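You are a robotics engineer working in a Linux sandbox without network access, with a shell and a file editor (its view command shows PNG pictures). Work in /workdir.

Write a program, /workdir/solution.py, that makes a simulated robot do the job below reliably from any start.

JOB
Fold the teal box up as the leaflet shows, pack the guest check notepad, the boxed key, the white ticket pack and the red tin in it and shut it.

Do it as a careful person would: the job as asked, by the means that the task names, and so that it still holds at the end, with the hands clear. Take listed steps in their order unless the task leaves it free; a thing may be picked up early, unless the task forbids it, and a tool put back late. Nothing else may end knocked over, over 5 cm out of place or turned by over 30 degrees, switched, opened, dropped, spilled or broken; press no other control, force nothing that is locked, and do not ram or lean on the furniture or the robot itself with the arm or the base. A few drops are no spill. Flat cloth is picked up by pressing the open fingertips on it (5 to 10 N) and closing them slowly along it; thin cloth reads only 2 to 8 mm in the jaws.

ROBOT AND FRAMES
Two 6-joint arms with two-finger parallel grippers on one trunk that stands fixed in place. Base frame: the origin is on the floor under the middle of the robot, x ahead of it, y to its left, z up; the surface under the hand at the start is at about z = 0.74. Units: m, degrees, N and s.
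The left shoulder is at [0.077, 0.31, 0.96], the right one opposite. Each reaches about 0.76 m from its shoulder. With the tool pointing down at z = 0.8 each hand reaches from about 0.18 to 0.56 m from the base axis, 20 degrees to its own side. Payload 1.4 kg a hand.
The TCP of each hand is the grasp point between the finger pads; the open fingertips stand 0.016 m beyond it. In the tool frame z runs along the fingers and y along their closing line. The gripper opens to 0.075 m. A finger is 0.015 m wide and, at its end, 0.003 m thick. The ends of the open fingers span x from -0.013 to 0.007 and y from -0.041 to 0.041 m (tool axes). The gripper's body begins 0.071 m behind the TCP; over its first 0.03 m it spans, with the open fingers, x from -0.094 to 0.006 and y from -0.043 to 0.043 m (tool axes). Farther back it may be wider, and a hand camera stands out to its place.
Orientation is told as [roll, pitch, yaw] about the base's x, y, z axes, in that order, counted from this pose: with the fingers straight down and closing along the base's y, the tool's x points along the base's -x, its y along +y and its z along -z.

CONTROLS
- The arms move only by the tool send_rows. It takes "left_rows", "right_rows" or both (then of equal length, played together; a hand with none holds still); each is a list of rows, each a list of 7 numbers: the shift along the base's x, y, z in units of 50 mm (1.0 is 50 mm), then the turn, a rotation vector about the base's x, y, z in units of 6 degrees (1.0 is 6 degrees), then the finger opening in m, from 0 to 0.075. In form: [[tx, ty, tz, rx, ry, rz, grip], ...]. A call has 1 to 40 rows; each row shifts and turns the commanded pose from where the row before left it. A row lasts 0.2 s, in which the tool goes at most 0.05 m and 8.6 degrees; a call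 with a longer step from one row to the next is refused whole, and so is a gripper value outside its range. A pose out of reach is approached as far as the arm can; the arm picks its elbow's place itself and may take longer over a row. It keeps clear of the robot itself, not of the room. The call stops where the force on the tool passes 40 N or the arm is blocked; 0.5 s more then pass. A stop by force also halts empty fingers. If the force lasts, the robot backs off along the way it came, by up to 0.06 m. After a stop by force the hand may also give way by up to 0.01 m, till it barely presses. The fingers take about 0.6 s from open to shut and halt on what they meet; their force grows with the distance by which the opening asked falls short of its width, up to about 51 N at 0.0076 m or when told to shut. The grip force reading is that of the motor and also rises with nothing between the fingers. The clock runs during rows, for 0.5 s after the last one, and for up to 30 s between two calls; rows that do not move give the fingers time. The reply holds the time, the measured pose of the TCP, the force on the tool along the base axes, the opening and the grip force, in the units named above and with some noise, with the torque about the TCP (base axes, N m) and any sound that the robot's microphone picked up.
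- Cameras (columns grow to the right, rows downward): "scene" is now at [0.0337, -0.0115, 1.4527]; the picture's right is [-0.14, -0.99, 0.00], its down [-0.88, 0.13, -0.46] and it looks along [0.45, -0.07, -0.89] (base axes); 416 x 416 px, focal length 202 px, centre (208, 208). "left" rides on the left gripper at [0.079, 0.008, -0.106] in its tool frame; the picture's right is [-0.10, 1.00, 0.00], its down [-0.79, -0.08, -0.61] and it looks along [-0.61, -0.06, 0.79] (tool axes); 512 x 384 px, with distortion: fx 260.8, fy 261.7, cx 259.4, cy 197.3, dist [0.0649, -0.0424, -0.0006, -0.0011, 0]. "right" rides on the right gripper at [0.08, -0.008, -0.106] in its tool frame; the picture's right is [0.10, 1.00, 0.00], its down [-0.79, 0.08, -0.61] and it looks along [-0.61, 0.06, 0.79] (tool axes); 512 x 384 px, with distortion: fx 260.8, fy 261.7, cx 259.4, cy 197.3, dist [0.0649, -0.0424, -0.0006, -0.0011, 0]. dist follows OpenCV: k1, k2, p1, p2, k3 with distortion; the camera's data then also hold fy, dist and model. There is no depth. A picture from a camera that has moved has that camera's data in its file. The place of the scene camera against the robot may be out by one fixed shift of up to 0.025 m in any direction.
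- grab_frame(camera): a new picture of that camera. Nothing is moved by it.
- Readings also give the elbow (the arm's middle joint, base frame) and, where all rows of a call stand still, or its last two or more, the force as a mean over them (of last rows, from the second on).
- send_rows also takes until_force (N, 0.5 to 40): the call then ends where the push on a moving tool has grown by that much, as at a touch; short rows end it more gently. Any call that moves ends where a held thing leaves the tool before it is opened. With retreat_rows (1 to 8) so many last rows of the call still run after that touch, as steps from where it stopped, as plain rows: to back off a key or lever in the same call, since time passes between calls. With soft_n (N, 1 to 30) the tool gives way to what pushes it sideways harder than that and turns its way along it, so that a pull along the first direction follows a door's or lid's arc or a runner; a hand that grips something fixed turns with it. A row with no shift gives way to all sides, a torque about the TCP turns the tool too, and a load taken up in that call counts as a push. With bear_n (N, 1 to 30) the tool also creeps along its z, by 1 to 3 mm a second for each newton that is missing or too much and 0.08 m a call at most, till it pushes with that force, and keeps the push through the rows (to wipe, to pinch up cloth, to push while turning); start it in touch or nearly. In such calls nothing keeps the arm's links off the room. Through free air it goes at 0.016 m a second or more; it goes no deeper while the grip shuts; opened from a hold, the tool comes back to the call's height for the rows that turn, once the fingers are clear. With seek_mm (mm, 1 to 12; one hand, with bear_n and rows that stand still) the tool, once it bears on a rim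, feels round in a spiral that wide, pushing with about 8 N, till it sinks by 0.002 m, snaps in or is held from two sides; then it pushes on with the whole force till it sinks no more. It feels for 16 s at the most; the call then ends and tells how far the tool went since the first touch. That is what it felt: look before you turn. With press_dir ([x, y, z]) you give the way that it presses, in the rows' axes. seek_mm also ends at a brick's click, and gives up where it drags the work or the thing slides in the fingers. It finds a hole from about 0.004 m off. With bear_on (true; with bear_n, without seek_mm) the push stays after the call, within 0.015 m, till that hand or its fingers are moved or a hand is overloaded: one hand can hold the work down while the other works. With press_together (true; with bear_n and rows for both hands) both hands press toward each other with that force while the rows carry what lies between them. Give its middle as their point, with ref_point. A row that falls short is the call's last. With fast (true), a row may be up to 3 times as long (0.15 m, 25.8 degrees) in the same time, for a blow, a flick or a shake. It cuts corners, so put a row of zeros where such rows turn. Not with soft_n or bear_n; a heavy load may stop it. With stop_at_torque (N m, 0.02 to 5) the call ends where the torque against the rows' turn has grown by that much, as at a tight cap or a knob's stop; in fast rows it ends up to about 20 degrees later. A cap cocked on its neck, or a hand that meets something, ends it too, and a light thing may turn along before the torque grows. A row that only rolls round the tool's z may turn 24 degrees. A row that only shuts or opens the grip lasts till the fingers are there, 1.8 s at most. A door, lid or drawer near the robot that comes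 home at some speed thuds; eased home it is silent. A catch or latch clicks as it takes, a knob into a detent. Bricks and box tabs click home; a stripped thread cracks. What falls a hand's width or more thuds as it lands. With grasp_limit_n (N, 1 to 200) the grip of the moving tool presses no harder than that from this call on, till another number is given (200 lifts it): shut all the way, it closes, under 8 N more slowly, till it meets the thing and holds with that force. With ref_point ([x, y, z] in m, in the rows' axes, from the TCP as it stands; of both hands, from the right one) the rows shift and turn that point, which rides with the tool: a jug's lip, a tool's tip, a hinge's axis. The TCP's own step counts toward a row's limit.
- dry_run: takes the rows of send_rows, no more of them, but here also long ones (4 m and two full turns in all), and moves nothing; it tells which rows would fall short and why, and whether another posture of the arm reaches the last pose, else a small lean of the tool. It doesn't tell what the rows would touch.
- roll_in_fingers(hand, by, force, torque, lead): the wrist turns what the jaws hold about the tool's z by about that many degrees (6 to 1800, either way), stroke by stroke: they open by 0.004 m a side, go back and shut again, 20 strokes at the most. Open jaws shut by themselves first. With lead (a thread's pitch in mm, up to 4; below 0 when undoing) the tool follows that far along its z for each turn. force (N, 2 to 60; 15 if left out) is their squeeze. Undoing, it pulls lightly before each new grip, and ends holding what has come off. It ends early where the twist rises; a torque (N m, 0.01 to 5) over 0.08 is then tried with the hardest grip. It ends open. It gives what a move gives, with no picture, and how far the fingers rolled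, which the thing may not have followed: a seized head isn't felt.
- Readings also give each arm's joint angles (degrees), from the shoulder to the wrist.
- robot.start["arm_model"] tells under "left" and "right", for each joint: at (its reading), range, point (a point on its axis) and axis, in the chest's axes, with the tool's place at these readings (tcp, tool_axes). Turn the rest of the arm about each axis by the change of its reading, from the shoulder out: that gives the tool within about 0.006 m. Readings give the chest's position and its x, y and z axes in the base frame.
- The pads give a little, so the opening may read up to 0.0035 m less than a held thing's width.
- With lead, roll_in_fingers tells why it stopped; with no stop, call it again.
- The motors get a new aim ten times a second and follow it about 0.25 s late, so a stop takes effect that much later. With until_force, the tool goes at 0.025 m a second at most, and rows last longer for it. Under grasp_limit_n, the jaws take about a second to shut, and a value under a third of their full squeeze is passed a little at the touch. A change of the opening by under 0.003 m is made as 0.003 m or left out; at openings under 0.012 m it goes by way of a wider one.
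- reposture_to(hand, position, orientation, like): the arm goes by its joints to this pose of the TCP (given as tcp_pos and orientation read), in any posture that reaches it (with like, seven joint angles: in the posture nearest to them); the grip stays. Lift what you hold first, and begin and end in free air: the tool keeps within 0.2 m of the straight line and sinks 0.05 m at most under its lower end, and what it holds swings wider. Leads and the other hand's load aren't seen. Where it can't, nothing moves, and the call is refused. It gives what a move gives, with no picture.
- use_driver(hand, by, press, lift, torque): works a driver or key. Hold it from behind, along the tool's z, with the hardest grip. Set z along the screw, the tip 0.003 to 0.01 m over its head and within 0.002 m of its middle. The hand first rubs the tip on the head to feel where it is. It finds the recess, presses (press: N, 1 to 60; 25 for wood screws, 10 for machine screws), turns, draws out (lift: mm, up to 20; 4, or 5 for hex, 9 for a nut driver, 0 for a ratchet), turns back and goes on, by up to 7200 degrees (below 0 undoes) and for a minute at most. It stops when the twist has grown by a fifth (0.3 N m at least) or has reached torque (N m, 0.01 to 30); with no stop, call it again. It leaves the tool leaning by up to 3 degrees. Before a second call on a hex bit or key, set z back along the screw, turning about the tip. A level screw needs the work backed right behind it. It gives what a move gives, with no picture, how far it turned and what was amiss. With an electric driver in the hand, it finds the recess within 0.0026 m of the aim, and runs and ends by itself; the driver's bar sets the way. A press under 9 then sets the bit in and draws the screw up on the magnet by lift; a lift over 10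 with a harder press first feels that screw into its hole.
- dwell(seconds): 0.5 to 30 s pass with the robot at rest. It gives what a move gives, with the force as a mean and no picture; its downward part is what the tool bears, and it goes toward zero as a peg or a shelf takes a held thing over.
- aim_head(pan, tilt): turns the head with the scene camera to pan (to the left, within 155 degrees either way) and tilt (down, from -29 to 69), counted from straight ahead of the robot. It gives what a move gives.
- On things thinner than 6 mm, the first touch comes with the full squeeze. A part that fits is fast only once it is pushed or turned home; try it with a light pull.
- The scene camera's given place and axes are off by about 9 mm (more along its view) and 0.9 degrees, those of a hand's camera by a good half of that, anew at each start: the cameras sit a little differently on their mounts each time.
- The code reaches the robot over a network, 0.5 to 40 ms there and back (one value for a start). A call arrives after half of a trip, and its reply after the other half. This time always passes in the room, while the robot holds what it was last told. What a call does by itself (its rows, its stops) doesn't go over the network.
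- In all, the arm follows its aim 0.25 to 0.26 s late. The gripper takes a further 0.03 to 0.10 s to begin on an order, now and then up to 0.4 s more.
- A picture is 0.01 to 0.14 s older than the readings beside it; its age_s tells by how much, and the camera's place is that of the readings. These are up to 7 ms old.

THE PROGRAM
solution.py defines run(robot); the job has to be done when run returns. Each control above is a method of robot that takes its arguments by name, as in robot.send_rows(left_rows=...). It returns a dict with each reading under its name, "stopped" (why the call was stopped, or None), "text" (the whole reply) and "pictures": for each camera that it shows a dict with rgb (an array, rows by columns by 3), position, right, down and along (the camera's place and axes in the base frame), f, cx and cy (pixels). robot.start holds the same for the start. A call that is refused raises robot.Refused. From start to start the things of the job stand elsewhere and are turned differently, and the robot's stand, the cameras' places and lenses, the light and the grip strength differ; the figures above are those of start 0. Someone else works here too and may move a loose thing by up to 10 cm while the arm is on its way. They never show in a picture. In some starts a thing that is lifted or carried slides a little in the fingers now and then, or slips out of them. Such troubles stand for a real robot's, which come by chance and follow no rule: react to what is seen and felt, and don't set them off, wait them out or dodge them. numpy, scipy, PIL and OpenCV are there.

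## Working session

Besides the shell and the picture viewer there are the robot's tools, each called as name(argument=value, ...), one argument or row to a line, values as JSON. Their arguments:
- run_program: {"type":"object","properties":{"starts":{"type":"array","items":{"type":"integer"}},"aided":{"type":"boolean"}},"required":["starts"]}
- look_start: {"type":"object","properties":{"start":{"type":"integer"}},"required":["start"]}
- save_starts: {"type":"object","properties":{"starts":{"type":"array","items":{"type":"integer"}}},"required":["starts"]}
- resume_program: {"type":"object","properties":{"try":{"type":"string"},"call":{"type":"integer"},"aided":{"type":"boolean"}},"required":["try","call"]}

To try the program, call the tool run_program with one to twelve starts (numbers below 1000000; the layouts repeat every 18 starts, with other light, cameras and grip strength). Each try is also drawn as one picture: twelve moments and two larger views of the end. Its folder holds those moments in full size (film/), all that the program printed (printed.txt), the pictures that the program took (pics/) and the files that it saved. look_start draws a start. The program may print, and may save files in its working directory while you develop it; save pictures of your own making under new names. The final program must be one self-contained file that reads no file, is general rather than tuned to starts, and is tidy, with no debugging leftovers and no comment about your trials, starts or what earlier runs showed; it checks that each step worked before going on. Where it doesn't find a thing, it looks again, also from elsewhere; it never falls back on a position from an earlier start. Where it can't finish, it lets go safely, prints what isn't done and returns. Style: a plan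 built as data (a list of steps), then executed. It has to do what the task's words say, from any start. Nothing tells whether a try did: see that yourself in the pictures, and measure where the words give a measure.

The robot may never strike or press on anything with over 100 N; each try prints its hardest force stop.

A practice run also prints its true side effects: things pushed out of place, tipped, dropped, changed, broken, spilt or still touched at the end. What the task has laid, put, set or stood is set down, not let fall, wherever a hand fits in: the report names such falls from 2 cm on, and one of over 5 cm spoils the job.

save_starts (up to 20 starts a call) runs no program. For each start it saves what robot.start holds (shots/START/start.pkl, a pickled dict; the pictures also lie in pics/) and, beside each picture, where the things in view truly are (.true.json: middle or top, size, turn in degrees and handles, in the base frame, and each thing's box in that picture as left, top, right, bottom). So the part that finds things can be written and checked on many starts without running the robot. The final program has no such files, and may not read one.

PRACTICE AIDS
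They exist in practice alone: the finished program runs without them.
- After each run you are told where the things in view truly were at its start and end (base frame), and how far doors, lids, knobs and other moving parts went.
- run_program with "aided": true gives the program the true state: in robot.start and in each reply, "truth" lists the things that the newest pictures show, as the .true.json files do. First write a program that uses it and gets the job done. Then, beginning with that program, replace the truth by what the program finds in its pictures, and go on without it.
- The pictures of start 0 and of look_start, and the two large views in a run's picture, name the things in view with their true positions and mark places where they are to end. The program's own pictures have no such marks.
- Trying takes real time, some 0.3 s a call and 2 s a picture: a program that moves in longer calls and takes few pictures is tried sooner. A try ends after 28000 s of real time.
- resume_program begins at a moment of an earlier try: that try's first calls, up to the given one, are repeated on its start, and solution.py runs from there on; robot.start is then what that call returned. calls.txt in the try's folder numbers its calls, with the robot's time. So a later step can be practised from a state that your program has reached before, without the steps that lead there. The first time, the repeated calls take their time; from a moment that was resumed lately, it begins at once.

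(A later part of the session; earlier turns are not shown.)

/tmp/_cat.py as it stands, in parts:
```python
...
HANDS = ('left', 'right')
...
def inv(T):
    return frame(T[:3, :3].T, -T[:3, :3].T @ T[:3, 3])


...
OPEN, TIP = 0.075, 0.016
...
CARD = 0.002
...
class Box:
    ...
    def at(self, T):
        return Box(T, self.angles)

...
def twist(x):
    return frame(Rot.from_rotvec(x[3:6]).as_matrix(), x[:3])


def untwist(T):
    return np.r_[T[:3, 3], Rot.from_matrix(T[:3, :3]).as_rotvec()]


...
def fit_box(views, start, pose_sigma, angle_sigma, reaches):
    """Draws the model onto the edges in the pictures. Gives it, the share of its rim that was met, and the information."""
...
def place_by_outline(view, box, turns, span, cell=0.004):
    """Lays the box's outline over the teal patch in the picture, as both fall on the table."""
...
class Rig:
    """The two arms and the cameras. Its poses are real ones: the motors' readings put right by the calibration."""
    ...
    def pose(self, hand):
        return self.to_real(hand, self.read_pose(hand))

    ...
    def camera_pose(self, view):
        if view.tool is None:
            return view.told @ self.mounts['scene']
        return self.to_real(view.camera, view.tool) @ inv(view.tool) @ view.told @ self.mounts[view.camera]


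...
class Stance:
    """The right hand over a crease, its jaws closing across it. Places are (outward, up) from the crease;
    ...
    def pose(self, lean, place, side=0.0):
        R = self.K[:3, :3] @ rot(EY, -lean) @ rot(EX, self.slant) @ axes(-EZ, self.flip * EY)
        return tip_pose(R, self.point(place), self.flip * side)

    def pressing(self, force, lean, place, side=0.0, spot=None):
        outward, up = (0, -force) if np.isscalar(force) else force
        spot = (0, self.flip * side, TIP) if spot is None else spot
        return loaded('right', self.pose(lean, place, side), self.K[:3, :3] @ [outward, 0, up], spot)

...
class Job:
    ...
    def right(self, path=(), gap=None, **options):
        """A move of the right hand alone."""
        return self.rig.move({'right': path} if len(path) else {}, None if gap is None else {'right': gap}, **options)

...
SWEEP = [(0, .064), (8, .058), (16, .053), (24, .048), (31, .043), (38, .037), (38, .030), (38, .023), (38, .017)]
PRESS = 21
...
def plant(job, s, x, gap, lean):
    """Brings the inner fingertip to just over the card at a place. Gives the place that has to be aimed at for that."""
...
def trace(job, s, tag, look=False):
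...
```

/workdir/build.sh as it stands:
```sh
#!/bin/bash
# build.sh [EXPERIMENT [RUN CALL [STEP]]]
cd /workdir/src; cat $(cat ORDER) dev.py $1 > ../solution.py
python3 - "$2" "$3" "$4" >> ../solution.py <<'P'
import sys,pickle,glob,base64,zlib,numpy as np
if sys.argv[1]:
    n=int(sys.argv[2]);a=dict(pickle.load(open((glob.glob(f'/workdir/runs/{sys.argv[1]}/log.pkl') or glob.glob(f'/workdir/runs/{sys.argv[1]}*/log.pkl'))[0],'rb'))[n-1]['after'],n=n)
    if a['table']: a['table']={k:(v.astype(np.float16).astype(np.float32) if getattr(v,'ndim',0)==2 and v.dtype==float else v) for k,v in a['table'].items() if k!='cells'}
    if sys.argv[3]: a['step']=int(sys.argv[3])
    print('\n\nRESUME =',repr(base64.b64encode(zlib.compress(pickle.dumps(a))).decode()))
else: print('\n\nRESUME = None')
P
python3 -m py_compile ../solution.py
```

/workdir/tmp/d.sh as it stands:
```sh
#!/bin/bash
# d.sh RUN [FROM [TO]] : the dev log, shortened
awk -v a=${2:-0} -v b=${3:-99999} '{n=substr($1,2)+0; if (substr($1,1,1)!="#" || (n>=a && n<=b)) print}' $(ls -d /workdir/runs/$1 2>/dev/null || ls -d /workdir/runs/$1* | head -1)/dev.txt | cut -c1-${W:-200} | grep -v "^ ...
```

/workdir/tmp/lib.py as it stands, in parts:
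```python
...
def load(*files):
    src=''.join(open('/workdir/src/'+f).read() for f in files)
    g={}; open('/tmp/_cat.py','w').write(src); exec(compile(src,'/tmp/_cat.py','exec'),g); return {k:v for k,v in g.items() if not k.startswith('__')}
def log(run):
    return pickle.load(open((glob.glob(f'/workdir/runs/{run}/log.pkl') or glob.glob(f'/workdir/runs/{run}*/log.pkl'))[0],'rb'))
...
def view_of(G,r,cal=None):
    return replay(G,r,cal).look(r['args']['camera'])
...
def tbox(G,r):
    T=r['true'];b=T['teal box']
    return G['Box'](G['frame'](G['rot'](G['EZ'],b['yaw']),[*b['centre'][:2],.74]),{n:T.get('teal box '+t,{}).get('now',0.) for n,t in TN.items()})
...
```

```bash
cd /workdir; W=170 tmp/d.sh 068_start27 60 330
```

```text
#61    side- planted [-12   1  63   0] lean -0.7 gap 74.9 0.0 F [-1  0 16] -0.04 
#68    side- pry | 2 -6 66 11 21 | 4 -7 66 10 20 | 12 -7 64 10 20 | 23 -8 62 7 20 | 30 -5 56 6 19 [-5  1 44 29] lean 29.7 gap 55.9 6.1 F [ 1  0 19] 0.41 side-:37 (0.479,-
#69  choose the side- right side- along 0.000 slant 15 flip -1 cost 5.0 room 30 merit 7.0
#72   see right (0.482,-0.332,38) shares [0.8, 0.77] [202, 191] err [ 2 -1  0] side-:13>17/15
#80    side- climbed [-7 44 -6 44] lean -2.1 gap 1.0 53.5 F [ 0 -2  7] 0.10 side-:87 (0.488,-0.326,39)
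#83    side- held [-28  39 -27  39] lean 30.8 gap 1.0 53.7 F [0 1 6] -0.09 side-:121 (0.489,-0.326,38)
#86  choose the side- right side- along 0.000 slant 15 flip -1 cost 5.0 room 30 merit 7.0
#89   see right (0.486,-0.328,38) shares [0.76, 0.69, 0.68] [184, 132, 126] err [0 0 0] side-:71>67/65
#93    side- pinned [-38   0  37   1] lean 0.9 gap 74.7 0.0 F [ 0 -1 19] 0.69 
#94   ! stop ['overbend', 'fold_panel', 'fold_side'] stopped in row 10 (right hand): the held thing left the tool; the commanded pose is now the measured one []
#97    side- swept [-32   2 -20  12] lean 40.0 gap 16.4 0.0 F [-2  2 16] -0.04 side-:123 (0.492,-0.316,40)
#100    side- swept [-32   2 -22  10] lean 39.9 gap 12.8 0.1 F [ 1  1 16] -0.04 side-:127 (0.492,-0.316,40)
#102  choose the side- right side- along 0.000 slant 15 flip -1 cost 5.0 room 30 merit 7.0
#105   see right (0.492,-0.315,40) shares [0.75]  err [-2  1  0] side-:85>83/72
#105   gauge side- 76 score 9 true 72
#109    side- pinned [-38   0  37   1] lean 0.9 gap 74.9 0.0 F [ 1  0 17] 0.71 
#110   ! stop ['overbend', 'fold_panel', 'fold_side'] stopped in row 10 (right hand): the held thing left the tool; the commanded pose is now the measured one []
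#113    side- swept [-33   1 -20  12] lean 39.8 gap 16.6 0.2 F [-1  2 18] -0.01 side-:125 (0.499,-0.305,42)
#116    side- swept [-33   1 -23  10] lean 39.8 gap 12.6 0.0 F [ 2  0 17] -0.02 side-:130 (0.499,-0.305,42)
#118  choose the side- right side- along 0.000 slant 15 flip -1 cost 5.0 room 30 merit 6.7
#121   see right (0.499,-0.304,42) shares [0.74]  err [1 1 0] side-:85>86/76
#121   gauge side- 78 score -5 true 76
#121 STEP 3 turn the box so that its lid is on the left t=195
#121 STEP 4 fold up the other side t=195
#121  arrange fold_panel (0.499,-0.304,42) worth 4.2 best 12.0 (0.455,-0.320,20) gain 7.0
#121  slide right side- along 0.000 slant 0 flip -1 cost 0.0 room 99 (0.499,-0.304,42) -> (0.455,-0.320,20)
#124   see right (0.501,-0.305,42) shares [0.8]  err [ 1 -2  0] side-:85>79/76
#132   see right (0.454,-0.316,21) shares [0.76]  err [1 0 0] side-:85>79/76
#132  arrange fold_panel (0.454,-0.316,21) worth 12.0 best 12.0 (0.455,-0.320,20) gain -0.0
#132  choose the side+ right side+ along 0.020 slant 0 flip -1 cost 0.6 room 30 merit 9.6
#135   see right (0.454,-0.315,20) shares [0.79]  err [1 1 0] side-:85>85/76
#138    side+ planted [-15  -1  60  -2] lean -1.4 gap 74.9 0.1 F [ 0  0 17] -0.09 
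#145    side+ pry | 2 -12 68 8 20 | 4 -13 68 8 19 | 12 -12 66 8 16 | 23 -8 46 0 10 | 28 -6 29 0 6 [-6  1 20 15] lean 28.4 gap 28.9 0.0 F [ 2 -1  6] 0.01 side-:76 side+:6 
#146  choose the side+ right side+ along 0.020 slant 0 flip -1 cost 0.6 room 30 merit 9.6
#149   see right (0.459,-0.311,21) shares [0.77]  err [1 2 0] side-:85>85/76
#152    side+ planted [-16   0  59  -2] lean -1.5 gap 74.7 0.1 F [-1  0 16] -0.35 
#159    side+ pry | 2 -13 68 7 18 | 4 -13 68 6 19 | 12 -11 65 7 16 | 23 -8 51 0 11 | 29 -4 34 0 8 [-4  2 25 18] lean 28.6 gap 33.5 0.2 F [2 0 8] 0.10 side-:76 side+:8 (0.
#160  choose the side+ right side+ along 0.020 slant 0 flip -1 cost 0.6 room 30 merit 8.8
#163   see right (0.460,-0.311,22) shares [0.75]  err [2 1 1] side-:85>85/76 side+:0>0/8
#166    side+ planted [-15   0  60  -2] lean -1.5 gap 74.6 0.1 F [-3  0 16] -0.55 
#173    side+ pry | 2 -10 66 7 20 | 4 -10 66 6 19 | 12 -5 58 10 19 | 24 -2 52 10 11 | 30 -2 51 8 9 [-2  1 43 27] lean 30.0 gap 51.3 7.5 F [3 0 9] 0.23 side-:76 side+:38 (
#174  choose the side+ right side+ along 0.020 slant 0 flip -1 cost 0.6 room 30 merit 8.6
#177   see right (0.459,-0.311,22) shares [0.81, 0.81] [159, 159] err [1 1 0] side-:85>85/75 side+:13>13/13
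#185    side+ climbed [-5 41 -4 41] lean -1.0 gap 1.0 54.1 F [1 1 6] 0.10 side-:75 side+:89 (0.452,-0.315,22)
#188    side+ held [-24  34 -23  35] lean 31.4 gap 1.0 53.8 F [0 1 7] -0.04 side-:75 side+:122 (0.452,-0.314,22)
#191  choose the side+ right side+ along 0.020 slant 0 flip -1 cost 0.6 room 30 merit 8.6
#194   see right (0.451,-0.316,22) shares [0.8, 0.73, 0.69] [153, 115, 111] err [0 1 0] side-:85>85/75 side+:71>65/66
#198    side+ pinned [-43  -1  31  -1] lean -0.2 gap 74.7 0.1 F [-1  1 18] 0.71 
#200    side+ swept [-38   3 -24  14] lean 38.9 gap 17.6 3.1 F [ 2 -1  7] -0.14 side-:75 side+:143 front ear+:-6 back ear+:-6 (0.450,-0.317,22)
#202    side+ swept [-39   2 -25  13] lean 38.6 gap 17.6 3.0 F [2 1 7] -0.17 side-:75 side+:146 front ear+:-12 back ear+:-12 (0.450,-0.317,22)
#204  choose the side+ right side+ along 0.020 slant 0 flip -1 cost 0.6 room 30 merit 9.1
#207   see right (0.449,-0.317,22) shares [0.84]  err [1 1 0] side-:85>85/74
#207   gauge side+ 86 score 36 true 87
#207 STEP 5 loosen the inner wall t=320
#207  choose the inner right inner along -0.034 slant 0 flip -1 cost 1.0 room 27 merit 10.7
#210   see right (0.452,-0.319,22) shares [0.68]  err [ 2 -2  0] side-:85>86/74
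#213    inner planted [-12   0  62  -2] lean -1.2 gap 74.5 0.0 F [ 0 -1 15] 0.16 
#220    inner pry | 2 -7 63 7 21 | 3 -8 63 7 22 | 12 -8 62 12 20 | 23 -8 61 7 20 | 38 -5 38 0 14 [-5  1 25 24] lean 38.0 gap 38.1 0.1 F [-2 -1 14] 0.16 inner:5 side-:74 (
#221  choose the inner right inner along -0.034 slant 0 flip -1 cost 1.0 room 27 merit 10.4
#224   see right (0.452,-0.317,22) shares [0.71]  err [ 2 -1  0] side-:85>85/74
#227    inner planted [-13   0  62  -2] lean -1.2 gap 75.0 0.0 F [-1 -1 15] 0.01 
#234    inner pry | 2 -9 65 13 19 | 4 -9 64 12 21 | 12 -10 64 9 20 | 23 -10 62 7 19 | 39 -4 50 9 15 [-4  1 35 33] lean 39.1 gap 49.8 8.7 F [ 0 -1 15] 0.26 top:6 inner:37 
#235  choose the inner right inner along -0.034 slant 0 flip -1 cost 1.0 room 27 merit 10.3
#238   see right (0.451,-0.313,22) shares [0.7, 0.7] [185, 183] err [2 0 0] inner:13>10/12 side-:85>86/74
#246    inner climbed [-2 40 -1 40] lean -0.6 gap 1.0 52.2 F [0 1 8] 0.09 top:7 inner:82 side-:74 (0.446,-0.310,22)
#249    inner held [-1 41  0 41] lean -0.4 gap 1.0 52.3 F [1 1 6] 0.10 top:7 inner:83 side-:74 (0.446,-0.310,22)
#254   see right (0.444,-0.302,22) shares [0.68, 0.65] [176, 163] err [ 2 -2  0] inner:42>47/46 side-:85>86/74
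#254 STEP 6 turn in the ears t=384
#254  arrange fold_ears (0.444,-0.302,22) worth -131.1 best 1.4 (0.425,-0.340,-5) gain 131.7
#254  slide right side- along 0.000 slant 0 flip -1 cost 0.0 room 99 (0.444,-0.302,22) -> (0.425,-0.340,-5)
#257   see right (0.442,-0.301,22) shares [0.78]  err [0 1 0] side-:85>78/74
#266   see right (0.429,-0.341,-4) shares [0.78]  err [1 0 0] side-:85>79/76
#266  arrange fold_ears (0.429,-0.341,-4) worth -1.1 best 1.4 (0.425,-0.340,-5) gain 2.5
#266  choose the lid left  cost 0.0 room 99 merit 12.0
#269  choose the front ear+ right 1 cost 0.0 room 99 merit -3.6
#272   see right (0.427,-0.341,-4) shares [0.66]  err [-1  0  0] side-:85>81/76
#277    side+ front ear+ [-13  37 -12  37] lean -3.6 gap 1.1 53.7 F [ 2 -1  1] 0.03 inner:46 side-:76 front ear+:152 (0.428,-0.341,-4)
#282   see right (0.432,-0.341,-4) shares [0.74, 0.68, 0.68] [137, 104, 101] err [4 0 0] side-:85>85/76 front ear+:91>91/90
#282  choose the back ear+ right 1 cost 0.0 room 99 merit -2.8
#285   see right (0.430,-0.342,-5) shares [0.66]  err [ 3  0 -1] side-:85>80/76
#290    side+ back ear+ [-15  37 -16  37] lean 176.0 gap 1.1 54.0 F [-2  1  2] -0.03 inner:46 side-:76 back ear+:151 (0.428,-0.341,-4)
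#295   see right (0.430,-0.341,-4) shares [0.76, 0.71, 0.67] [128, 98, 83] err [2 0 0] side-:85>85/76 back ear+:91>89/90
#295  choose the back ear- right -1 cost 0.0 room 99 merit 12.0
#298   see right (0.426,-0.340,-5) shares [0.78]  err [-2  1  0] side-:85>78/76
#303    side- back ear- [-13  35 -13  35] lean 174.7 gap 1.0 53.8 F [ 0 -1  2] -0.02 inner:46 back ear-:153 (0.426,-0.341,-5)
#308   see right (0.428,-0.340,-5) shares [0.68, 0.65, 0.66] [159, 136, 153] err [2 1 1] side-:85>85/77 back ear-:91>87/91
#308  choose the front ear- right -1 cost 0.0 room 99 merit 12.0
#311   see right (0.429,-0.343,-4) shares [0.6]  err [ 3 -1  1] side-:85>85/77
#316    side- front ear- [-11  35 -10  35] lean -5.0 gap 1.0 54.4 F [-1 -2  2] -0.02 inner:46 front ear-:153 (0.427,-0.341,-4)
#321   see right (0.429,-0.342,-5) shares [0.65, 0.64, 0.67] [179, 163, 190] err [ 2 -1 -1] side-:85>82/77 front ear-:91>1/91
#321 FAILED the front ear- did not stay turned in
#328   see (0.426,-0.340,-5) shares [0.77]  err [0 1 0] side-:85>84/77 front ear-:1>1/91
#328  choose the lid left  cost 0.0 room 99 merit 12.0
```

View /workdir/start0/pics/000_scene.png

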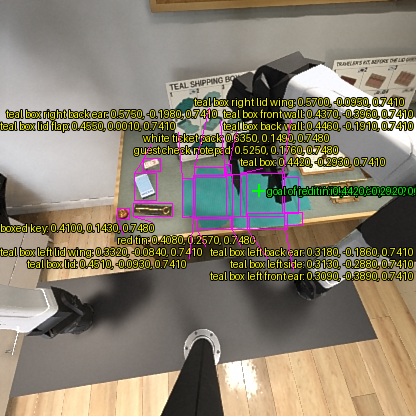

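```bash
cd /workdir; cp -r src old/src9; cat > src/e_a.py <<'E'


def overbend(job, s):
    rig = job.rig
    job.right([s.pose(0, (-.03, up), -OPEN / 2) for up in (.07, .028)], OPEN, step=.025)
    pin = np.array([plant(job, s, s.pin[0], OPEN, 0), CARD / 2])
    job.right([s.pressing(force, 0, pin, -OPEN / 2) for force in (3, 18)], step=.02, rest=1)
    trace(job, s, 'pinned', True)
    for part in (SWEEP[:3], SWEEP[3:5], SWEEP[5:6]):
        job.right([s.pressing(PRESS, lean, pin, -gap / 2) for lean, gap in part], [g for _, g in part], turn=8.4, rest=1, grasp_limit_n=200)
        trace(job, s, 'part', True)
    job.right([s.pressing(PRESS, 38, pin, -.017 / 2)], rest=1)
    trace(job, s, 'final pose', True)
    for gap in (.032, .027, .022, .017, .013):
        job.right(gap=gap, rest=1)
        trace(job, s, 'closing', True)
    raise ValueError


def main(job):
    s = Stance(job.box, 'side-', 0, 15, -1)
    overbend(job, s)
E
./build.sh e_a.py 068_start27 89
```

```text
(no output)
```

resume_program(
  try="068_start27",
  call=89,
  aided=true,
)

```text
start 27: the program ran to its end; ended at 155 s after 25 calls; force stops 0; side effects: order box is still touched; order box left side is still touched; picture: runs/070_start27/film.png
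truly, at the start (base frame, m): teal box middle [0.486, -0.332, 0.741], turned 38.0 degrees; guest check notepad middle [0.552, 0.13, 0.748], turned -171.0 degrees; teal box inside top [0.485, -0.331, 0.742], turned 38.0 degrees; boxed key middle [0.4, 0.094, 0.748], turned 91.0 degrees; white ticket pack middle [0.681, 0.037, 0.748], turned -118.0 degrees; red tin middle [0.519, 0.012, 0.748], turned -148.0 degrees; teal box left lid wing middle [0.267, -0.244, 0.741], turned to 0.0 degrees (shut 90.0, open 0.0); teal box left back ear middle [0.322, -0.331, 0.741], turned to 0.0 degrees (shut 90.0, open 0.0); teal box lid flap middle [0.305, -0.099, 0.741], turned to 0.0 degrees (shut 90.0, open 0.0); teal box lid middle [0.363, -0.174, 0.741], turned to 0.0 degrees (shut 90.0, open 0.0); teal box back wall middle [0.423, -0.252, 0.741], turned to -0.0 degrees (shut 90.0, open 0.0); teal box right lid wing middle [0.454, -0.098, 0.741], turned to 0.0 degrees (shut 90.0, open 0.0); teal box left side middle [0.384, -0.411, 0.741], turned to 0.0 degrees (shut 90.0, open 0.0); teal box right back ear middle [0.525, -0.173, 0.741], turned to 0.0 degrees (shut 90.0, open 0.0); teal box left front ear middle [0.447, -0.491, 0.741], turned to -0.0 degrees (shut 90.0, open 0.0); teal box right side middle [0.587, -0.253, 0.741], turned to -0.0 degrees (shut 90.0, open 0.0)
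truly, at the end (base frame, m): teal box middle [0.49, -0.325, 0.741], turned 39.0 degrees; guest check notepad middle [0.552, 0.13, 0.748], turned -171.0 degrees; teal box inside top [0.49, -0.325, 0.742], turned 39.0 degrees; boxed key middle [0.4, 0.094, 0.748], turned 91.0 degrees; white ticket pack middle [0.681, 0.037, 0.748], turned -118.0 degrees; red tin middle [0.519, 0.012, 0.748], turned -148.0 degrees; teal box left side middle [0.428, -0.375, 0.758], turned to 142.3 degrees (shut 90.0, open 0.0); teal box left back ear middle [0.363, -0.298, 0.761], turned to -9.3 degrees (shut 90.0, open 0.0); teal box left front ear middle [0.489, -0.456, 0.761], turned to -9.3 degrees (shut 90.0, open 0.0); teal box back wall middle [0.426, -0.246, 0.741], turned to 0.1 degrees (shut 90.0, open 0.0); teal box front wall middle [0.554, -0.405, 0.741], turned to 0.1 degrees (shut 90.0, open 0.0); teal box wall top middle [0.573, -0.429, 0.741], turned to -0.0 degrees (shut 90.0, open 0.0); teal box inner wall middle [0.591, -0.452, 0.741], turned to 0.0 degrees (shut 90.0, open 0.0); teal box right side middle [0.591, -0.245, 0.741], turned to 0.0 degrees (shut 90.0, open 0.0); teal box left lid wing middle [0.27, -0.24, 0.741], turned to -0.0 degrees (shut 90.0, open 0.0); teal box lid middle [0.365, -0.169, 0.741], turned to -0.1 degrees (shut 90.0, open 0.0)
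truly, parts that move: teal box left lid wing turns from 90 (shut) to 0 (open) degrees: 0 at the start, 0 to 0 on the way, -0 at the end; teal box left back ear turns from 90 (shut) to 0 (open) degrees: 0 at the start, -17.2 to 0.1 on the way, -9.3 at the end; teal box lid flap turns from 90 (shut) to 0 (open) degrees: 0 at the start, 0 to 0 on the way, 0 at the end; teal box lid turns from 90 (shut) to 0 (open) degrees: 0 at the start, -0.3 to 0 on the way, -0.1 at the end; teal box back wall turns from 90 (shut) to 0 (open) degrees: -0 at the start, -0.1 to 0.2 on the way, 0.1 at the end; teal box right lid wing turns from 90 (shut) to 0 (open) degrees: 0 at the start, 0 to 0 on the way, 0 at the end; teal box left side turns from 90 (shut) to 0 (open) degrees: 0 at the start, 0 to 146.1 on the way, 142.3 at the end; teal box right back ear turns from 90 (shut) to 0 (open) degrees: 0 at the start, 0 to 0 on the way, 0 at the end
Traceback (most recent call last):
  File "solution.py", line 2277, in run
    main(job)
    ~~~~^^^^^
  File "solution.py", line 2309, in main
    overbend(job, s)
    ~~~~~~~~^^^^^^^^
  File "solution.py", line 2304, in overbend
    raise ValueError
ValueError
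```

```bash
cd /workdir; W=190 tmp/d.sh 070_start27 | head -30
```

```text
#94    side- pinned [-37   0  37   1] lean 0.7 gap 74.6 0.1 F [ 2 -1 20] 0.67 side-:65 (0.486,-0.328,38)
#96    side- part [-39   0  11  15] lean 15.7 gap 52.2 0.1 F [ 2  1 21] 0.56  (0.485,-0.329,38)
#98    side- part [-41   1  -5  22] lean 30.7 gap 41.8 0.0 F [ 1  1 21] 0.30 side-:111 (0.485,-0.330,38)
#100    side- part [-41   1 -13  23] lean 37.6 gap 35.9 0.0 F [ 2 -1 20] 0.23 side-:121 (0.485,-0.330,38)
#102    side- final pose [-42   1 -14  24] lean 39.2 gap 35.7 0.2 F [ 0  2 19] 0.12 side-:123 (0.485,-0.330,38)
#104    side- closing [-41   1 -17  21] lean 39.2 gap 30.9 0.0 F [ 0  1 18] 0.08 side-:128 (0.485,-0.330,38)
#106    side- closing [-41   1 -20  18] lean 39.0 gap 26.7 0.1 F [ 1  0 18] 0.03 side-:134 (0.485,-0.330,38)
#108    side- closing [-38   2 -22  14] lean 39.2 gap 19.9 2.2 F [-1  1 16] -0.23 side-:143 front ear-:-9 back ear-:-9 (0.485,-0.330,38)
#110    side- closing [-35   2 -22  13] lean 39.6 gap 16.6 3.3 F [ 1  0 16] -0.30 side-:146 front ear-:-17 back ear-:-17 (0.485,-0.330,38)
#111   ! stop ['overbend', 'main', 'run'] stopped in row 1 (right hand): the held thing left the tool; the commanded pose is now the measured one []
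#114    side- closing [-31   2 -22   9] lean 40.2 gap 12.0 2.2 F [-1  1 17] -0.16 side-:142 front ear-:-9 back ear-:-9 (0.488,-0.323,39)
#114 Traceback (most recent call last):
  File "solution.py", line 2277, in run
    main(job)
    ~~~~^^^^^
  File "solution.py", line 2309, in main
    overbend(job, s)
    ~~~~~~~~^^^^^^^^
  File "solution.py", line 2304, in overbend
    raise ValueError
ValueError

#114 END t=155 None
```

```bash
cd /workdir; cat tmp/v1.py; cat tmp/lib.py; cat tmp/lib2.py; cat tmp/g1.py; W=170 tmp/d.sh 068_start23 | head -70
```

```text
from lib2 import *
run=sys.argv[1]; L=log(run); ims=[]
for n in map(int,sys.argv[2:]):
    r=L[n-1]; v=view_of(G,r); t=tbox(G,r); t=t.at(r['after']['shift']@t.T)
    ims.append(draw(G,v,t,1.0,str(n)))
    print(n,r['right_joint angles'],r['right_contact_force'],r['right_tcp_pos'])
print({h:L[n-1]['offsets'][h].round(1) for h in HANDS},{c:(untwist(m)*[1000,1000,1000,57,57,57]).round(1) for c,m in L[n-1]['mounts'].items()}, (untwist(L[n-1]['after']['shift'])*[1000,1000,1000,57,57,57]).round(1))
sheet(ims,3)
import sys,pickle,glob,os
CORE=open('/workdir/src/ORDER').read().split()
def load(*files):
    src=''.join(open('/workdir/src/'+f).read() for f in files)
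    g={}; open('/tmp/_cat.py','w').write(src); exec(compile(src,'/tmp/_cat.py','exec'),g); return {k:v for k,v in g.items() if not k.startswith('__')}
def log(run):
    return pickle.load(open((glob.glob(f'/workdir/runs/{run}/log.pkl') or glob.glob(f'/workdir/runs/{run}*/log.pkl'))[0],'rb'))
def replay(G,r,cal=None):
    """a Rig standing at a log record"""
    class R:
        start=r;Refused=KeyError
        def grab_frame(s,camera): return r
    rig=G['Rig'](R());c=cal or r
    rig.offsets=dict(c['offsets']);rig.mounts=dict(c['mounts'])
    return rig
def view_of(G,r,cal=None):
    return replay(G,r,cal).look(r['args']['camera'])
TN = {'front': 'front wall', 'top': 'wall top', 'inner': 'inner wall', 'back': 'back wall', 'lid': 'lid', 'flap': 'lid flap'}
for _n, _w in (('-', 'left'), ('+', 'right')):
    TN.update({'side' + _n: _w + ' side', 'wing' + _n: _w + ' lid wing', 'front ear' + _n: _w + ' front ear', 'back ear' + _n: _w + ' back ear'})
def tbox(G,r):
    T=r['true'];b=T['teal box']
    return G['Box'](G['frame'](G['rot'](G['EZ'],b['yaw']),[*b['centre'][:2],.74]),{n:T.get('teal box '+t,{}).get('now',0.) for n,t in TN.items()})
def draw(G,v,box,sc=1.0,label=''):
    import cv2,numpy as np
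    im=cv2.resize(v.rgb,None,fx=sc,fy=sc,interpolation=cv2.INTER_CUBIC)
    k,P,uv,out=G['rim_in_view'](v,box)
    if len(k):
        o,f=G['rim_offsets'](v,k,uv,out,3)
        for p,a,b in zip(uv,o,f): cv2.circle(im,tuple(int(x) for x in((p+.5)*sc-.5)*4),int(4*max(sc*.7,1)),(255,255,0) if b and abs(a)<1.2 else (255,0,0),-1,shift=2)
    cv2.putText(im,label,(3,14),0,.5,(255,0,255),2)
    return im
def sheet(ims,cols,out='/workdir/tmp/a.png'):
    import cv2,numpy as np
    H=max(i.shape[0] for i in ims);W=max(i.shape[1] for i in ims)
    ims=[cv2.copyMakeBorder(i,0,H-i.shape[0],0,W-i.shape[1],0) for i in ims]
    while len(ims)%cols: ims.append(ims[0]*0)
    cv2.imwrite(out,np.vstack([np.hstack(ims[i:i+cols]) for i in range(0,len(ims),cols)])[...,::-1])
def job_at(G,run,n):
    """Job and Rig as they stood after call n of a run"""
    r=log(run)[n-1]; a=r['after']; rig=replay(G,r,a); rig.aim=a['aim']; job=G['Job'](rig)
    vars(job).update({k:G['Box'](*v[1:]) if isinstance(v,tuple) and len(v)==3 and isinstance(v[0],str) else v for k,v in a['job'].items()})
    return job
import sys,os; sys.path.insert(0,'/workdir/tmp')
from lib import *
import numpy as np
os.chdir('/tmp'); G=load(*CORE,'dev.py'); os.chdir('/workdir'); globals().update(G)
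g=G['Job'].__init__.__globals__; g['OUT']=sys.stdout
def job_at(run,n,L=None):
    r=(L or log(run))[n-1]
    class R:
        start=r;Refused=KeyError
        def grab_frame(s,camera): return r
    job=Job(R()); restore(job,r['after']); return job
def worth_map(job,*needs,yaws=range(-30,61,15)):
    origin=inv(job.box.T); needs=[[w for w in n if w.room>0] for n in needs]
    xs=np.arange(.28,.56,.02); ys=np.arange(-.46,-.15,.04)
    print('     '+' | '.join(f'yaw {y:<4d}'.ljust(3*len(ys)-1) for y in yaws))
    for x in xs[::-1]:
        row=[]
        for yaw in yaws:
            P=np.array([level(x,y,yaw) for y in ys]); m=np.min([np.max([job.merit(w,P@origin) for w in n],0) for n in needs],0)
            row.append(' '.join(' .' if v<-50 else f'{max(v,-9):2.0f}' for v in m))
        print(f'{x:.2f} '+' | '.join(row))
from lib2 import *
import pickle
# collects observe views with truth
out=[]
for run in sys.argv[1:]:
    L=log(run); k=0
    for k,r in enumerate(L):
        if r.get('control')=='grab_frame' and 'observe' in r['stack'] and r['args']['camera']=='scene' and r.get('true'):
            recs=[r]+([L[k+1]] if k+1<len(L) and L[k+1].get('control')=='grab_frame' and 'observe' in L[k+1]['stack'] and L[k+1]['args']['camera']!='scene' else [])
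            a=recs[-1].get('after'); b=L[k-1].get('after')
            if not a or not b or not b['box']: continue
            out.append(dict(run=run,n=k+len(recs),recs=[{x:y for x,y in q.items() if x!='after'} for q in recs],after={x:a[x] for x in('box','doubts','shift','step')},before={x:b[x] for x in('box','doubts')},stack=[s for s in r['stack'] if s not in('look','observe','<listcomp>')]))
pickle.dump(out,open('/workdir/tmp/obs.pkl','wb')); print(len(out))
#0 STEP 0 find the box t=0
#36 STEP 1 find the things t=72
#37   spot guest check notepad scene (0.507,0.130,8) 1.48 true (0.498,0.127,10) z 0.740
#38   spot boxed key scene (0.346,0.138,170) 1.26 true (0.343,0.139,171) z 0.740
#39   spot white ticket pack scene (0.639,0.144,64) 1.66 true (0.629,0.140,-115) z 0.740
#40   spot red tin scene (0.606,0.054,-8) 1.46 true (0.604,0.054,-111) z 0.740
#41 STEP 2 fold up one side t=72
#41  choose the side- right side- along 0.000 slant 0 flip 1 cost 0.0 room 30 merit 12.0
#44   see right (0.403,-0.196,-168) shares [0.63]  err [-7  2  0] 
#47    side- planted [-13  -1  62  -3] lean -1.4 gap 75.0 0.1 F [ 0  0 13] 0.47 
#53    side- pry | 1 -10 66 5 19 | 4 -9 63 10 19 | 11 -11 63 7 17 | 22 -8 38 0 14 [-8  1 28 15] lean 22.2 gap 38.2 0.0 F [-1  0 14] 0.42 side-:4 (0.399,-0.194,-168)
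#54  choose the side- right side- along 0.000 slant 0 flip 1 cost 0.0 room 30 merit 12.0
#57   see right (0.409,-0.194,-169) shares [0.53]  err [-10   1  -1] 
#60    side- planted [-13  -1  62  -2] lean -1.3 gap 74.9 0.1 F [ 2  0 15] 0.73 
#66    side- pry | 1 -9 63 6 19 | 3 -8 60 6 19 | 11 -8 58 8 17 | 21 -1 13 0 12 [-1  2 11  6] lean 21.4 gap 12.9 0.1 F [-1  0 12] 0.23 side-:9 (0.406,-0.193,-169)
#67  choose the side- right side- along 0.000 slant 0 flip 1 cost 0.0 room 30 merit 11.2
#70   see right (0.417,-0.193,-169) shares [0.55]  err [-9  2  0] side-:0>-0/9
#73    side- planted [-13  -1  61  -3] lean -1.4 gap 74.5 0.0 F [ 2  0 15] 0.15 
#80    side- pry | 1 -12 66 7 19 | 4 -12 63 10 18 | 12 -7 54 4 14 | 23 -6 51 10 12 | 30 -7 51 11 11 [-7  2 37 28] lean 29.6 gap 51.1 10.6 F [ 2  0 11] 0.42 side-:41 (0.40
#81  choose the side- right side- along 0.000 slant 0 flip 1 cost 0.0 room 30 merit 10.3
#84   see right (0.420,-0.193,-170) shares [0.52, 0.61] [85, 83] err [-12   1   0] side-:13>15/15
#92    side- climbed [-7 43 -6 43] lean -1.9 gap 0.9 55.8 F [2 0 9] 0.24 side-:88 (0.406,-0.194,-169)
#95    side- held [-28  37 -27  38] lean 30.0 gap 0.9 56.4 F [-3  0  9] 0.09 side-:120 (0.407,-0.194,-168)
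#98  choose the side- right side- along 0.000 slant 0 flip 1 cost 0.0 room 30 merit 9.9
#101   see right (0.411,-0.195,-168) shares [0.56, 0.63, 0.55] [54, 83, 47] err [-1  1  0] side-:71>50/65
#101 FAILED the side- did not stay up
#104   ! stop ['travel', 'park', 'let_go'] stopped in row 7 (right hand): the force on the tool passed its limit at 40 N (the readings are from after the []
#107   see (0.413,-0.194,-168) shares [0.85]  err [0 1 0] side-:50>52/65
#107  choose the side- right side- along 0.000 slant 0 flip 1 cost 0.0 room 30 merit 10.7
#110   see right (0.415,-0.195,-168) shares [0.65]  err [-2  2  0] side-:50>53/63
#116    side- climbed [-16  34 -15  34] lean -0.0 gap 0.9 55.6 F [ 1  0 -1] 0.04 side-:89 (0.395,-0.197,-167)
#119    side- held [-34  26 -33  26] lean 31.1 gap 1.1 56.0 F [ 2 -1  3] -0.04 side-:121 (0.380,-0.199,-168)
#122  choose the side- right side- along 0.000 slant 0 flip 1 cost 0.0 room 30 merit 10.5
#125   see right (0.384,-0.201,-168) shares [0.67, 0.68, 0.55] [103, 102, 59] err [0 1 0] side-:71>60/69
#133    side- pinned [-42  -1  33   0] lean 0.8 gap 74.9 0.1 F [ 0  1 16] 0.82 
#135    side- swept [-40   5 -28  15] lean 38.9 gap 15.6 3.1 F [2 0 7] -0.13 side-:144 front ear-:-6 back ear-:-7 (0.379,-0.202,-167)
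#137    side- swept [-41   4 -29  14] lean 38.8 gap 15.6 3.4 F [3 0 6] -0.11 side-:146 front ear-:-10 back ear-:-11 (0.379,-0.202,-166)
#139  choose the side- right side- along 0.000 slant 0 flip 1 cost 0.0 room 30 merit 12.0
#142   see right (0.380,-0.204,-166) shares [0.68]  err [-1  2  0] 
#142   gauge side- 84 score 34 true 86
#142 STEP 3 turn the box so that its lid is on the left t=219
#142  slide right side- along 0.000 slant 0 flip -1 cost 0.0 room 99 (0.380,-0.204,-166) -> (0.400,-0.160,90)
#145   see right (0.377,-0.201,-167) shares [0.72]  err [ 1 -2 -1] 
#154   see right (0.386,-0.157,90) shares [0.7]  err [ 0 -2  0] 
#154 STEP 4 fold up the other side t=241
#154  choose the side+ right side+ along 0.000 slant 0 flip 1 cost 0.0 room 30 merit 12.0
#157   see right (0.386,-0.153,90) shares [0.62]  err [ 4 -2 -1] 
#164    side+ planted [-12   3  63   2] lean -0.4 gap 75.0 0.0 F [ 1  0 14] 0.32 
#170    side+ pry | 0 -1 59 9 18 | 3 -2 59 8 18 | 11 1 48 0 18 | 22 5 15 0 18 [ 5  3 18  8] lean 21.6 gap 14.6 0.0 F [-4  0 18] 0.30  (0.385,-0.150,91)
#171  choose the side+ right side+ along 0.000 slant 0 flip 1 cost 0.0 room 30 merit 12.0
#174   see right (0.387,-0.138,90) shares [0.57]  err [ 3 -3 -1] 
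#181    side+ planted [-12   3  62   2] lean -0.5 gap 74.5 0.0 F [-2  1 13] 0.14 
#187    side+ pry | 0 -0 58 8 18 | 3 -1 58 8 19 | 11 -0 56 7 19 | 21 9 2 0 16 [ 9  3 11  4] lean 21.4 gap 1.7 0.0 F [-3 -2 16] 0.09  (0.387,-0.133,92)
#188  choose the side+ right side+ along 0.000 slant 0 flip 1 cost 0.0 room 30 merit 12.0
#191   see right (0.392,-0.125,91) shares [0.44]  err [ 5 -4 -1] 
#198    side+ planted [-13   3  62   2] lean -0.4 gap 74.9 0.0 F [-2  3 14] 0.16 
#205    side+ pry | 1 4 55 9 18 | 3 3 55 8 18 | 11 3 52 10 19 | 23 2 52 8 20 | 29 2 52 7 16 [ 2  3 47 29] lean 29.4 gap 51.9 6.8 F [ 0 -1 16] 0.53 side+:36 (0.388,-0.127,
#206  choose the side+ right side+ along 0.000 slant 0 flip 1 cost 0.0 room 30 merit 12.0
#209   see right (0.392,-0.119,92) shares [0.46, 0.46] [42, 41] err [ 6 -5  0] side+:13>14/12
#219    side+ climbed [ 4 52  5 52] lean -1.3 gap 0.9 55.9 F [ 0 -2  9] 0.25 side+:86 (0.390,-0.123,92)
#222    side+ held [-27  46 -27  46] lean 29.6 gap 0.9 55.8 F [-3  0  7] 0.08 side+:119 (0.389,-0.122,91)
#225  choose the side+ right side+ along 0.000 slant 0 flip 1 cost 0.0 room 30 merit 11.9
#228   see right (0.401,-0.105,91) shares [0.29, 0.36, 0.27] [39, 28, -22] err [  5 -14  -1] side+:71>64/64
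#228   see right (0.401,-0.105,91) shares [0.29, 0.36, 0.27] [39, 28, -22] err [  5 -14  -1] side+:71>64/64
#228 FAILED the box does not look as it should
#230   ! stop ['let_go', 'carry_out', 'steps']  ['right hand out of reach, approached as far as the arm can: row 5 (row 5: joint 4 at its end (1 is at the shoulder); shor
#233   see (0.389,-0.109,92) shares [0.7, 0.7, 0.6] [105, 107, 47] err [ 1 -1  0] side+:71>64/64
#233  choose the side+ right side+ along 0.000 slant 0 flip 1 cost 0.0 room 30 merit 11.4
#236   see right (0.398,-0.105,91) shares [0.31, 0.4, 0.28] [44, 27, -18] err [  4 -10  -1] side+:71>64/64
#236   see right (0.398,-0.105,91) shares [0.31, 0.4, 0.28] [44, 27, -18] err [  4 -10  -1] side+:71>64/64
```

```bash
cd /workdir; cat > tmp/k1.py <<'E'
from lib2 import *
# per-view: hand-only fit from the true pose with true angles; error of the run's calibration, and of a calibration fitted to all views
import pickle
def collect(run):
    L=log(run); out=[]
    cal=next(r for r in L if r.get('after') and r['after']['step']>=1)
    for k,r in enumerate(L):
        if r.get('control')=='grab_frame' and r.get('true') and ('observe' in r['stack'] or 'calibrate' in r['stack']) and 'teal box' in r['true']:
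            v=view_of(G,r,cal); t=tbox(G,r)
            sh=L[-1]['after']['shift']
            st=t.at(sh@t.T)
            best=None
            for s in (st,place_by_outline(v,st,range(-6,7,3),.04)[0]):
                f=fit_box([v],s,(.02,.02,.01,2,2,3),{},(6,4,3,3,2,2) if v.camera=='scene' else (20,14,10,7,5,4,3,3))
                if best is None or f[1]>best[1]: best=f
            found,share,info=best
            v.rgb=v.smooth=v.teal=v.light=v.free=None
            out.append(dict(n=k+1,cam=v.camera,told=v.told,tool=v.tool,seen=inv(v.T)@found.T,info=info[:6,:6],share=share,true=t.T,calib='calibrate' in r['stack'],
                            q=None if v.tool is None else r[v.camera+'_joint angles'],F=None if v.tool is None else r[v.camera+'_contact_force']))
    return dict(views=out,offsets=cal['offsets'],mounts=cal['mounts'],shift=sh)
for run in sys.argv[1:]:
    pickle.dump(collect(run),open(f'/workdir/tmp/k_{run}.pkl','wb'))
E
cat > tmp/k2.py <<'E'
from lib2 import *
import pickle,types
for run in sys.argv[2:]:
    D=pickle.load(open(f'/workdir/tmp/k_{run}.pkl','rb')); V=[v for v in D['views'] if v['share']>.55]
    rig=Rig.__new__(Rig)
    def cam(v): return rig.camera_pose(types.SimpleNamespace(tool=v['tool'],told=v['told'],camera=v['cam']))
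    def err(v,sh): return untwist(inv(sh@v['true'])@cam(v)@v['seen'])
    sigma=np.r_[[1.2,1.2,1.2,3,3,3]*2,[.005,.005,.007,.007,.007,.007]*2,[.02,.02,.02,.012,.012,.012]]
    def adopt(u):
        p=u*sigma; rig.offsets={'left':p[:6],'right':p[6:12]}; rig.mounts={'left':twist(p[12:18]),'right':twist(p[18:24]),'scene':twist(p[24:30])}
    W=[np.linalg.cholesky(np.linalg.inv(np.linalg.inv(v['info']+np.eye(6))+np.diag(np.r_[[.001]*3,[.0035]*3]**2))).T for v in V]
    def mis(u):
        adopt(u); E=[w@err(v,np.eye(4)) for v,w in zip(V,W)]
        return np.concatenate([e/(1+e@e/40)**.25 for e in E]+[u])
    u=least_squares(mis,np.zeros(30)).x; adopt(u); S=[1000,1000,1000,57,57,57]
    Et=[err(v,np.eye(4))*S for v in V]
    print(run,'shift',(untwist(D['shift'])*S).round(1))
    for h in HANDS: print(h,'true',rig.offsets[h].round(1),(untwist(rig.mounts[h])*S).round(1),'\n     est ',D['offsets'][h].round(1),(untwist(D['mounts'][h])*S).round(1))
    print('scene true',(untwist(rig.mounts['scene'])*S).round(1),'est',(untwist(D['mounts']['scene'])*S).round(1))
    rig.offsets,rig.mounts=D['offsets'],D['mounts']; Ee=[err(v,D['shift'])*S for v in V]
    for c in ('scene','left','right'):
        for cal in (True,False):
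            k=[i for i,v in enumerate(V) if v['cam']==c and v['calib']==cal]
            if k: print(c,'calib' if cal else 'later',len(k),'rms true-model',np.sqrt(np.mean(np.square([Et[i] for i in k]),0)).round(1),'est',np.sqrt(np.mean(np.square([Ee[i] for i in k]),0)).round(1))
    if sys.argv[1]=='v':
        for v,a,b in zip(V,Et,Ee):
            if v['cam']!='scene': print(v['n'],v['cam'],f"{v['share']:.2f}",np.round(v['q']).astype(int),a.round().astype(int),b.round().astype(int))
E
cd tmp; time python3 k1.py 068_start23; python3 k2.py v 068_start23
```

```text
068_start23 shift [-25.1  -2.6   2.6   0.    0.   -1.1]
left true [-0.9  1.4 -1.2  2.8  2.1  1.8] [ 1.3  4.3 15.6 -0.1  0.2  0.1] 
     est  [1.8 0.2 0.5 2.5 1.8 3.2] [-1.8  3.3 12.5 -0.   0.5  0.4]
right true [-0.5  4.  -8.9 10.8  1.1 -4.8] [ 4.6 -6.9 12.5 -0.2 -0.  -0.2] 
     est  [-1.1 -0.7  1.7  5.5  0.8 -4. ] [ 4.  -0.   0.9 -0.5  0.2  0. ]
scene true [ 5.7  3.6 12.5  0.1  0.7  0.5] est [16.8 24.2 -4.1  0.2  1.   1.4]
scene calib 2 rms true-model [0.5 0.  0.9 0.  0.3 0.2] est [0.5 0.3 0.5 0.2 0.1 0.3]
scene later 22 rms true-model [1.  0.5 1.1 0.3 0.5 0.4] est [1.4 0.7 1.8 0.4 0.5 0.4]
left calib 7 rms true-model [3.2 2.2 2.6 0.3 0.6 0.3] est [1.4 1.4 1.3 0.3 0.3 0.3]
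right calib 8 rms true-model [ 9.7 11.5  6.6  0.7  0.5  0.4] est [1.2 2.3 2.4 0.5 0.4 0.2]
right later 18 rms true-model [6.7 7.1 1.7 0.4 0.6 0.4] est [6.7 3.5 2.6 0.4 0.6 0.6]
4 right 0.86 [-38   2   0  98  80  91  -8] [20 23  3  1 -1  0] [-2  5 -6  1 -1  0]
6 right 0.80 [  9  20   0 106  54  90   0] [0 5 3 1 0 0] [ 1  1 -1  0  0  0]
8 right 0.76 [34 31  0 94 72 92 82] [ 7 -6  1  0  0  0] [ 0  1  0  0 -1  0]
10 right 0.73 [-12  17   0 119  44  54   7] [-4 13  6  1  0  0] [ 1  2  1  0 -1  0]
12 right 0.91 [ 26  41   0  92  73 112  -6] [ 8  0 -2  0  0  1] [ 2 -1  0  0  0  0]
14 right 0.85 [ 30  -1   0 125  31 117 -45] [-8 -3 16  0  1  0] [ 0 -1 -1 -1  0  0]
16 right 0.85 [-18  41   0  73  60  79 -94] [11 14 -5  1  1  0] [-1  1 -1  0  0  0]
18 right 0.81 [ 55  34   0  93  68 125  70] [  4 -10   5  -1   0   0] [-1 -1  1 -1  0  0]
22 left 0.81 [42 59  0 42 79 90  0] [-1 -4 -2  0  0  0] [-2  0 -1  0  0  0]
24 left 0.69 [56 39  0 77 76 98 54] [ 4 -2  1  0 -1  0] [ 1 -1 -1  0  0  0]
26 left 0.80 [ 66  27   0  99  32 122  27] [0 2 6 0 0 0] [0 2 3 1 0 0]
28 left 0.79 [ 32  53   0  53  70  58 -37] [-1 -2 -2  0  0  0] [-1 -1 -1  0  0  0]
30 left 0.79 [ 40  22   0 109  11  79 -48] [-1  0  2  0  1  1] [ 0  1 -1  0  0  0]
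32 left 0.84 [ 50  44   0  69  54  89 -83] [ 3 -1 -1  0  0  0] [ 0 -1  0  0  0  0]
34 left 0.75 [ 67  42   0  77  71 106 -14] [ 7  1 -1  0 -1  0] [ 2 -2  1  0  0 -1]
44 right 0.86 [12 53  0 62 59 89 93] [ 5  7 -1  0  0  0] [-7  2  3  0  0  0]
57 right 0.84 [11 56  0 58 60 89 92] [ 5  7  0 -1  0  0] [-8  2  4 -1  0  0]
70 right 0.81 [12 58  0 54 62 89 93] [ 5  8 -2  0  0  0] [-10   3   3   0   0   0]
84 right 0.76 [11 60  0 50 64 89 93] [ 5  8 -3  0  0  0] [-11   2   3   0   0   0]
101 right 0.71 [11 62  0 46 66 89 94] [ 5 10 -4  0  0  0] [-12   5   2   0   0  -1]
110 right 0.69 [12 53  0 61 59 86 94] [ 4  7 -3  0  1 -1] [-7  2  1  0  0 -1]
125 right 0.71 [12 54  0 59 59 86 93] [ 4  6 -1 -1  0  0] [-8  2  3 -1  0  0]
142 right 0.65 [12 46  0 74 52 86 93] [ 2  8 -2  0  1  0] [-5  5  1  0  0 -1]
145 right 0.62 [ 26  41   0  74  60  92 -74] [ 6 -4 -1 -1  1  0] [ 0 -2  0 -1  1 -1]
154 right 0.69 [ 8 29  0 93 55 88 11] [-5 -1  0 -1  1  0] [ 1 -2 -1 -1  0 -1]
157 right 0.83 [39 49  0 70 57 87 42] [10  5 -2  0 -1  0] [ 4 -3  1  0 -1 -1]
174 right 0.75 [39 50  0 67 58 87 42] [ 8  6 -1  0 -1  0] [ 3 -3  2  0 -1 -1]
191 right 0.79 [40 53  0 62 61 86 43] [ 8  7  0  0 -1  0] [ 4 -3  3  0 -1  0]
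209 right 0.77 [42 56  0 58 63 87 44] [ 9  8  0  0 -1  0] [ 5 -4  4  0 -1  0]
228 right 0.74 [42 57  0 54 65 86 43] [ 9  8 -1  0 -1  0] [ 6 -5  3  0 -1 -1]
236 right 0.73 [42 56  0 56 62 89 43] [ 8  7 -1  0 -1 -1] [ 5 -5  2  0 -1 -1]
243 right 0.74 [42 57  0 55 62 89 43] [ 8  8 -1  0 -1 -1] [ 6 -5  3  0 -1 -1]
250 right 0.70 [42 57  0 55 62 89 43] [ 9  8 -1  0 -1 -1] [ 6 -4  3  0 -1 -1]
real	0m9.471s
user	0m8.965s
sys	0m0.356s
```

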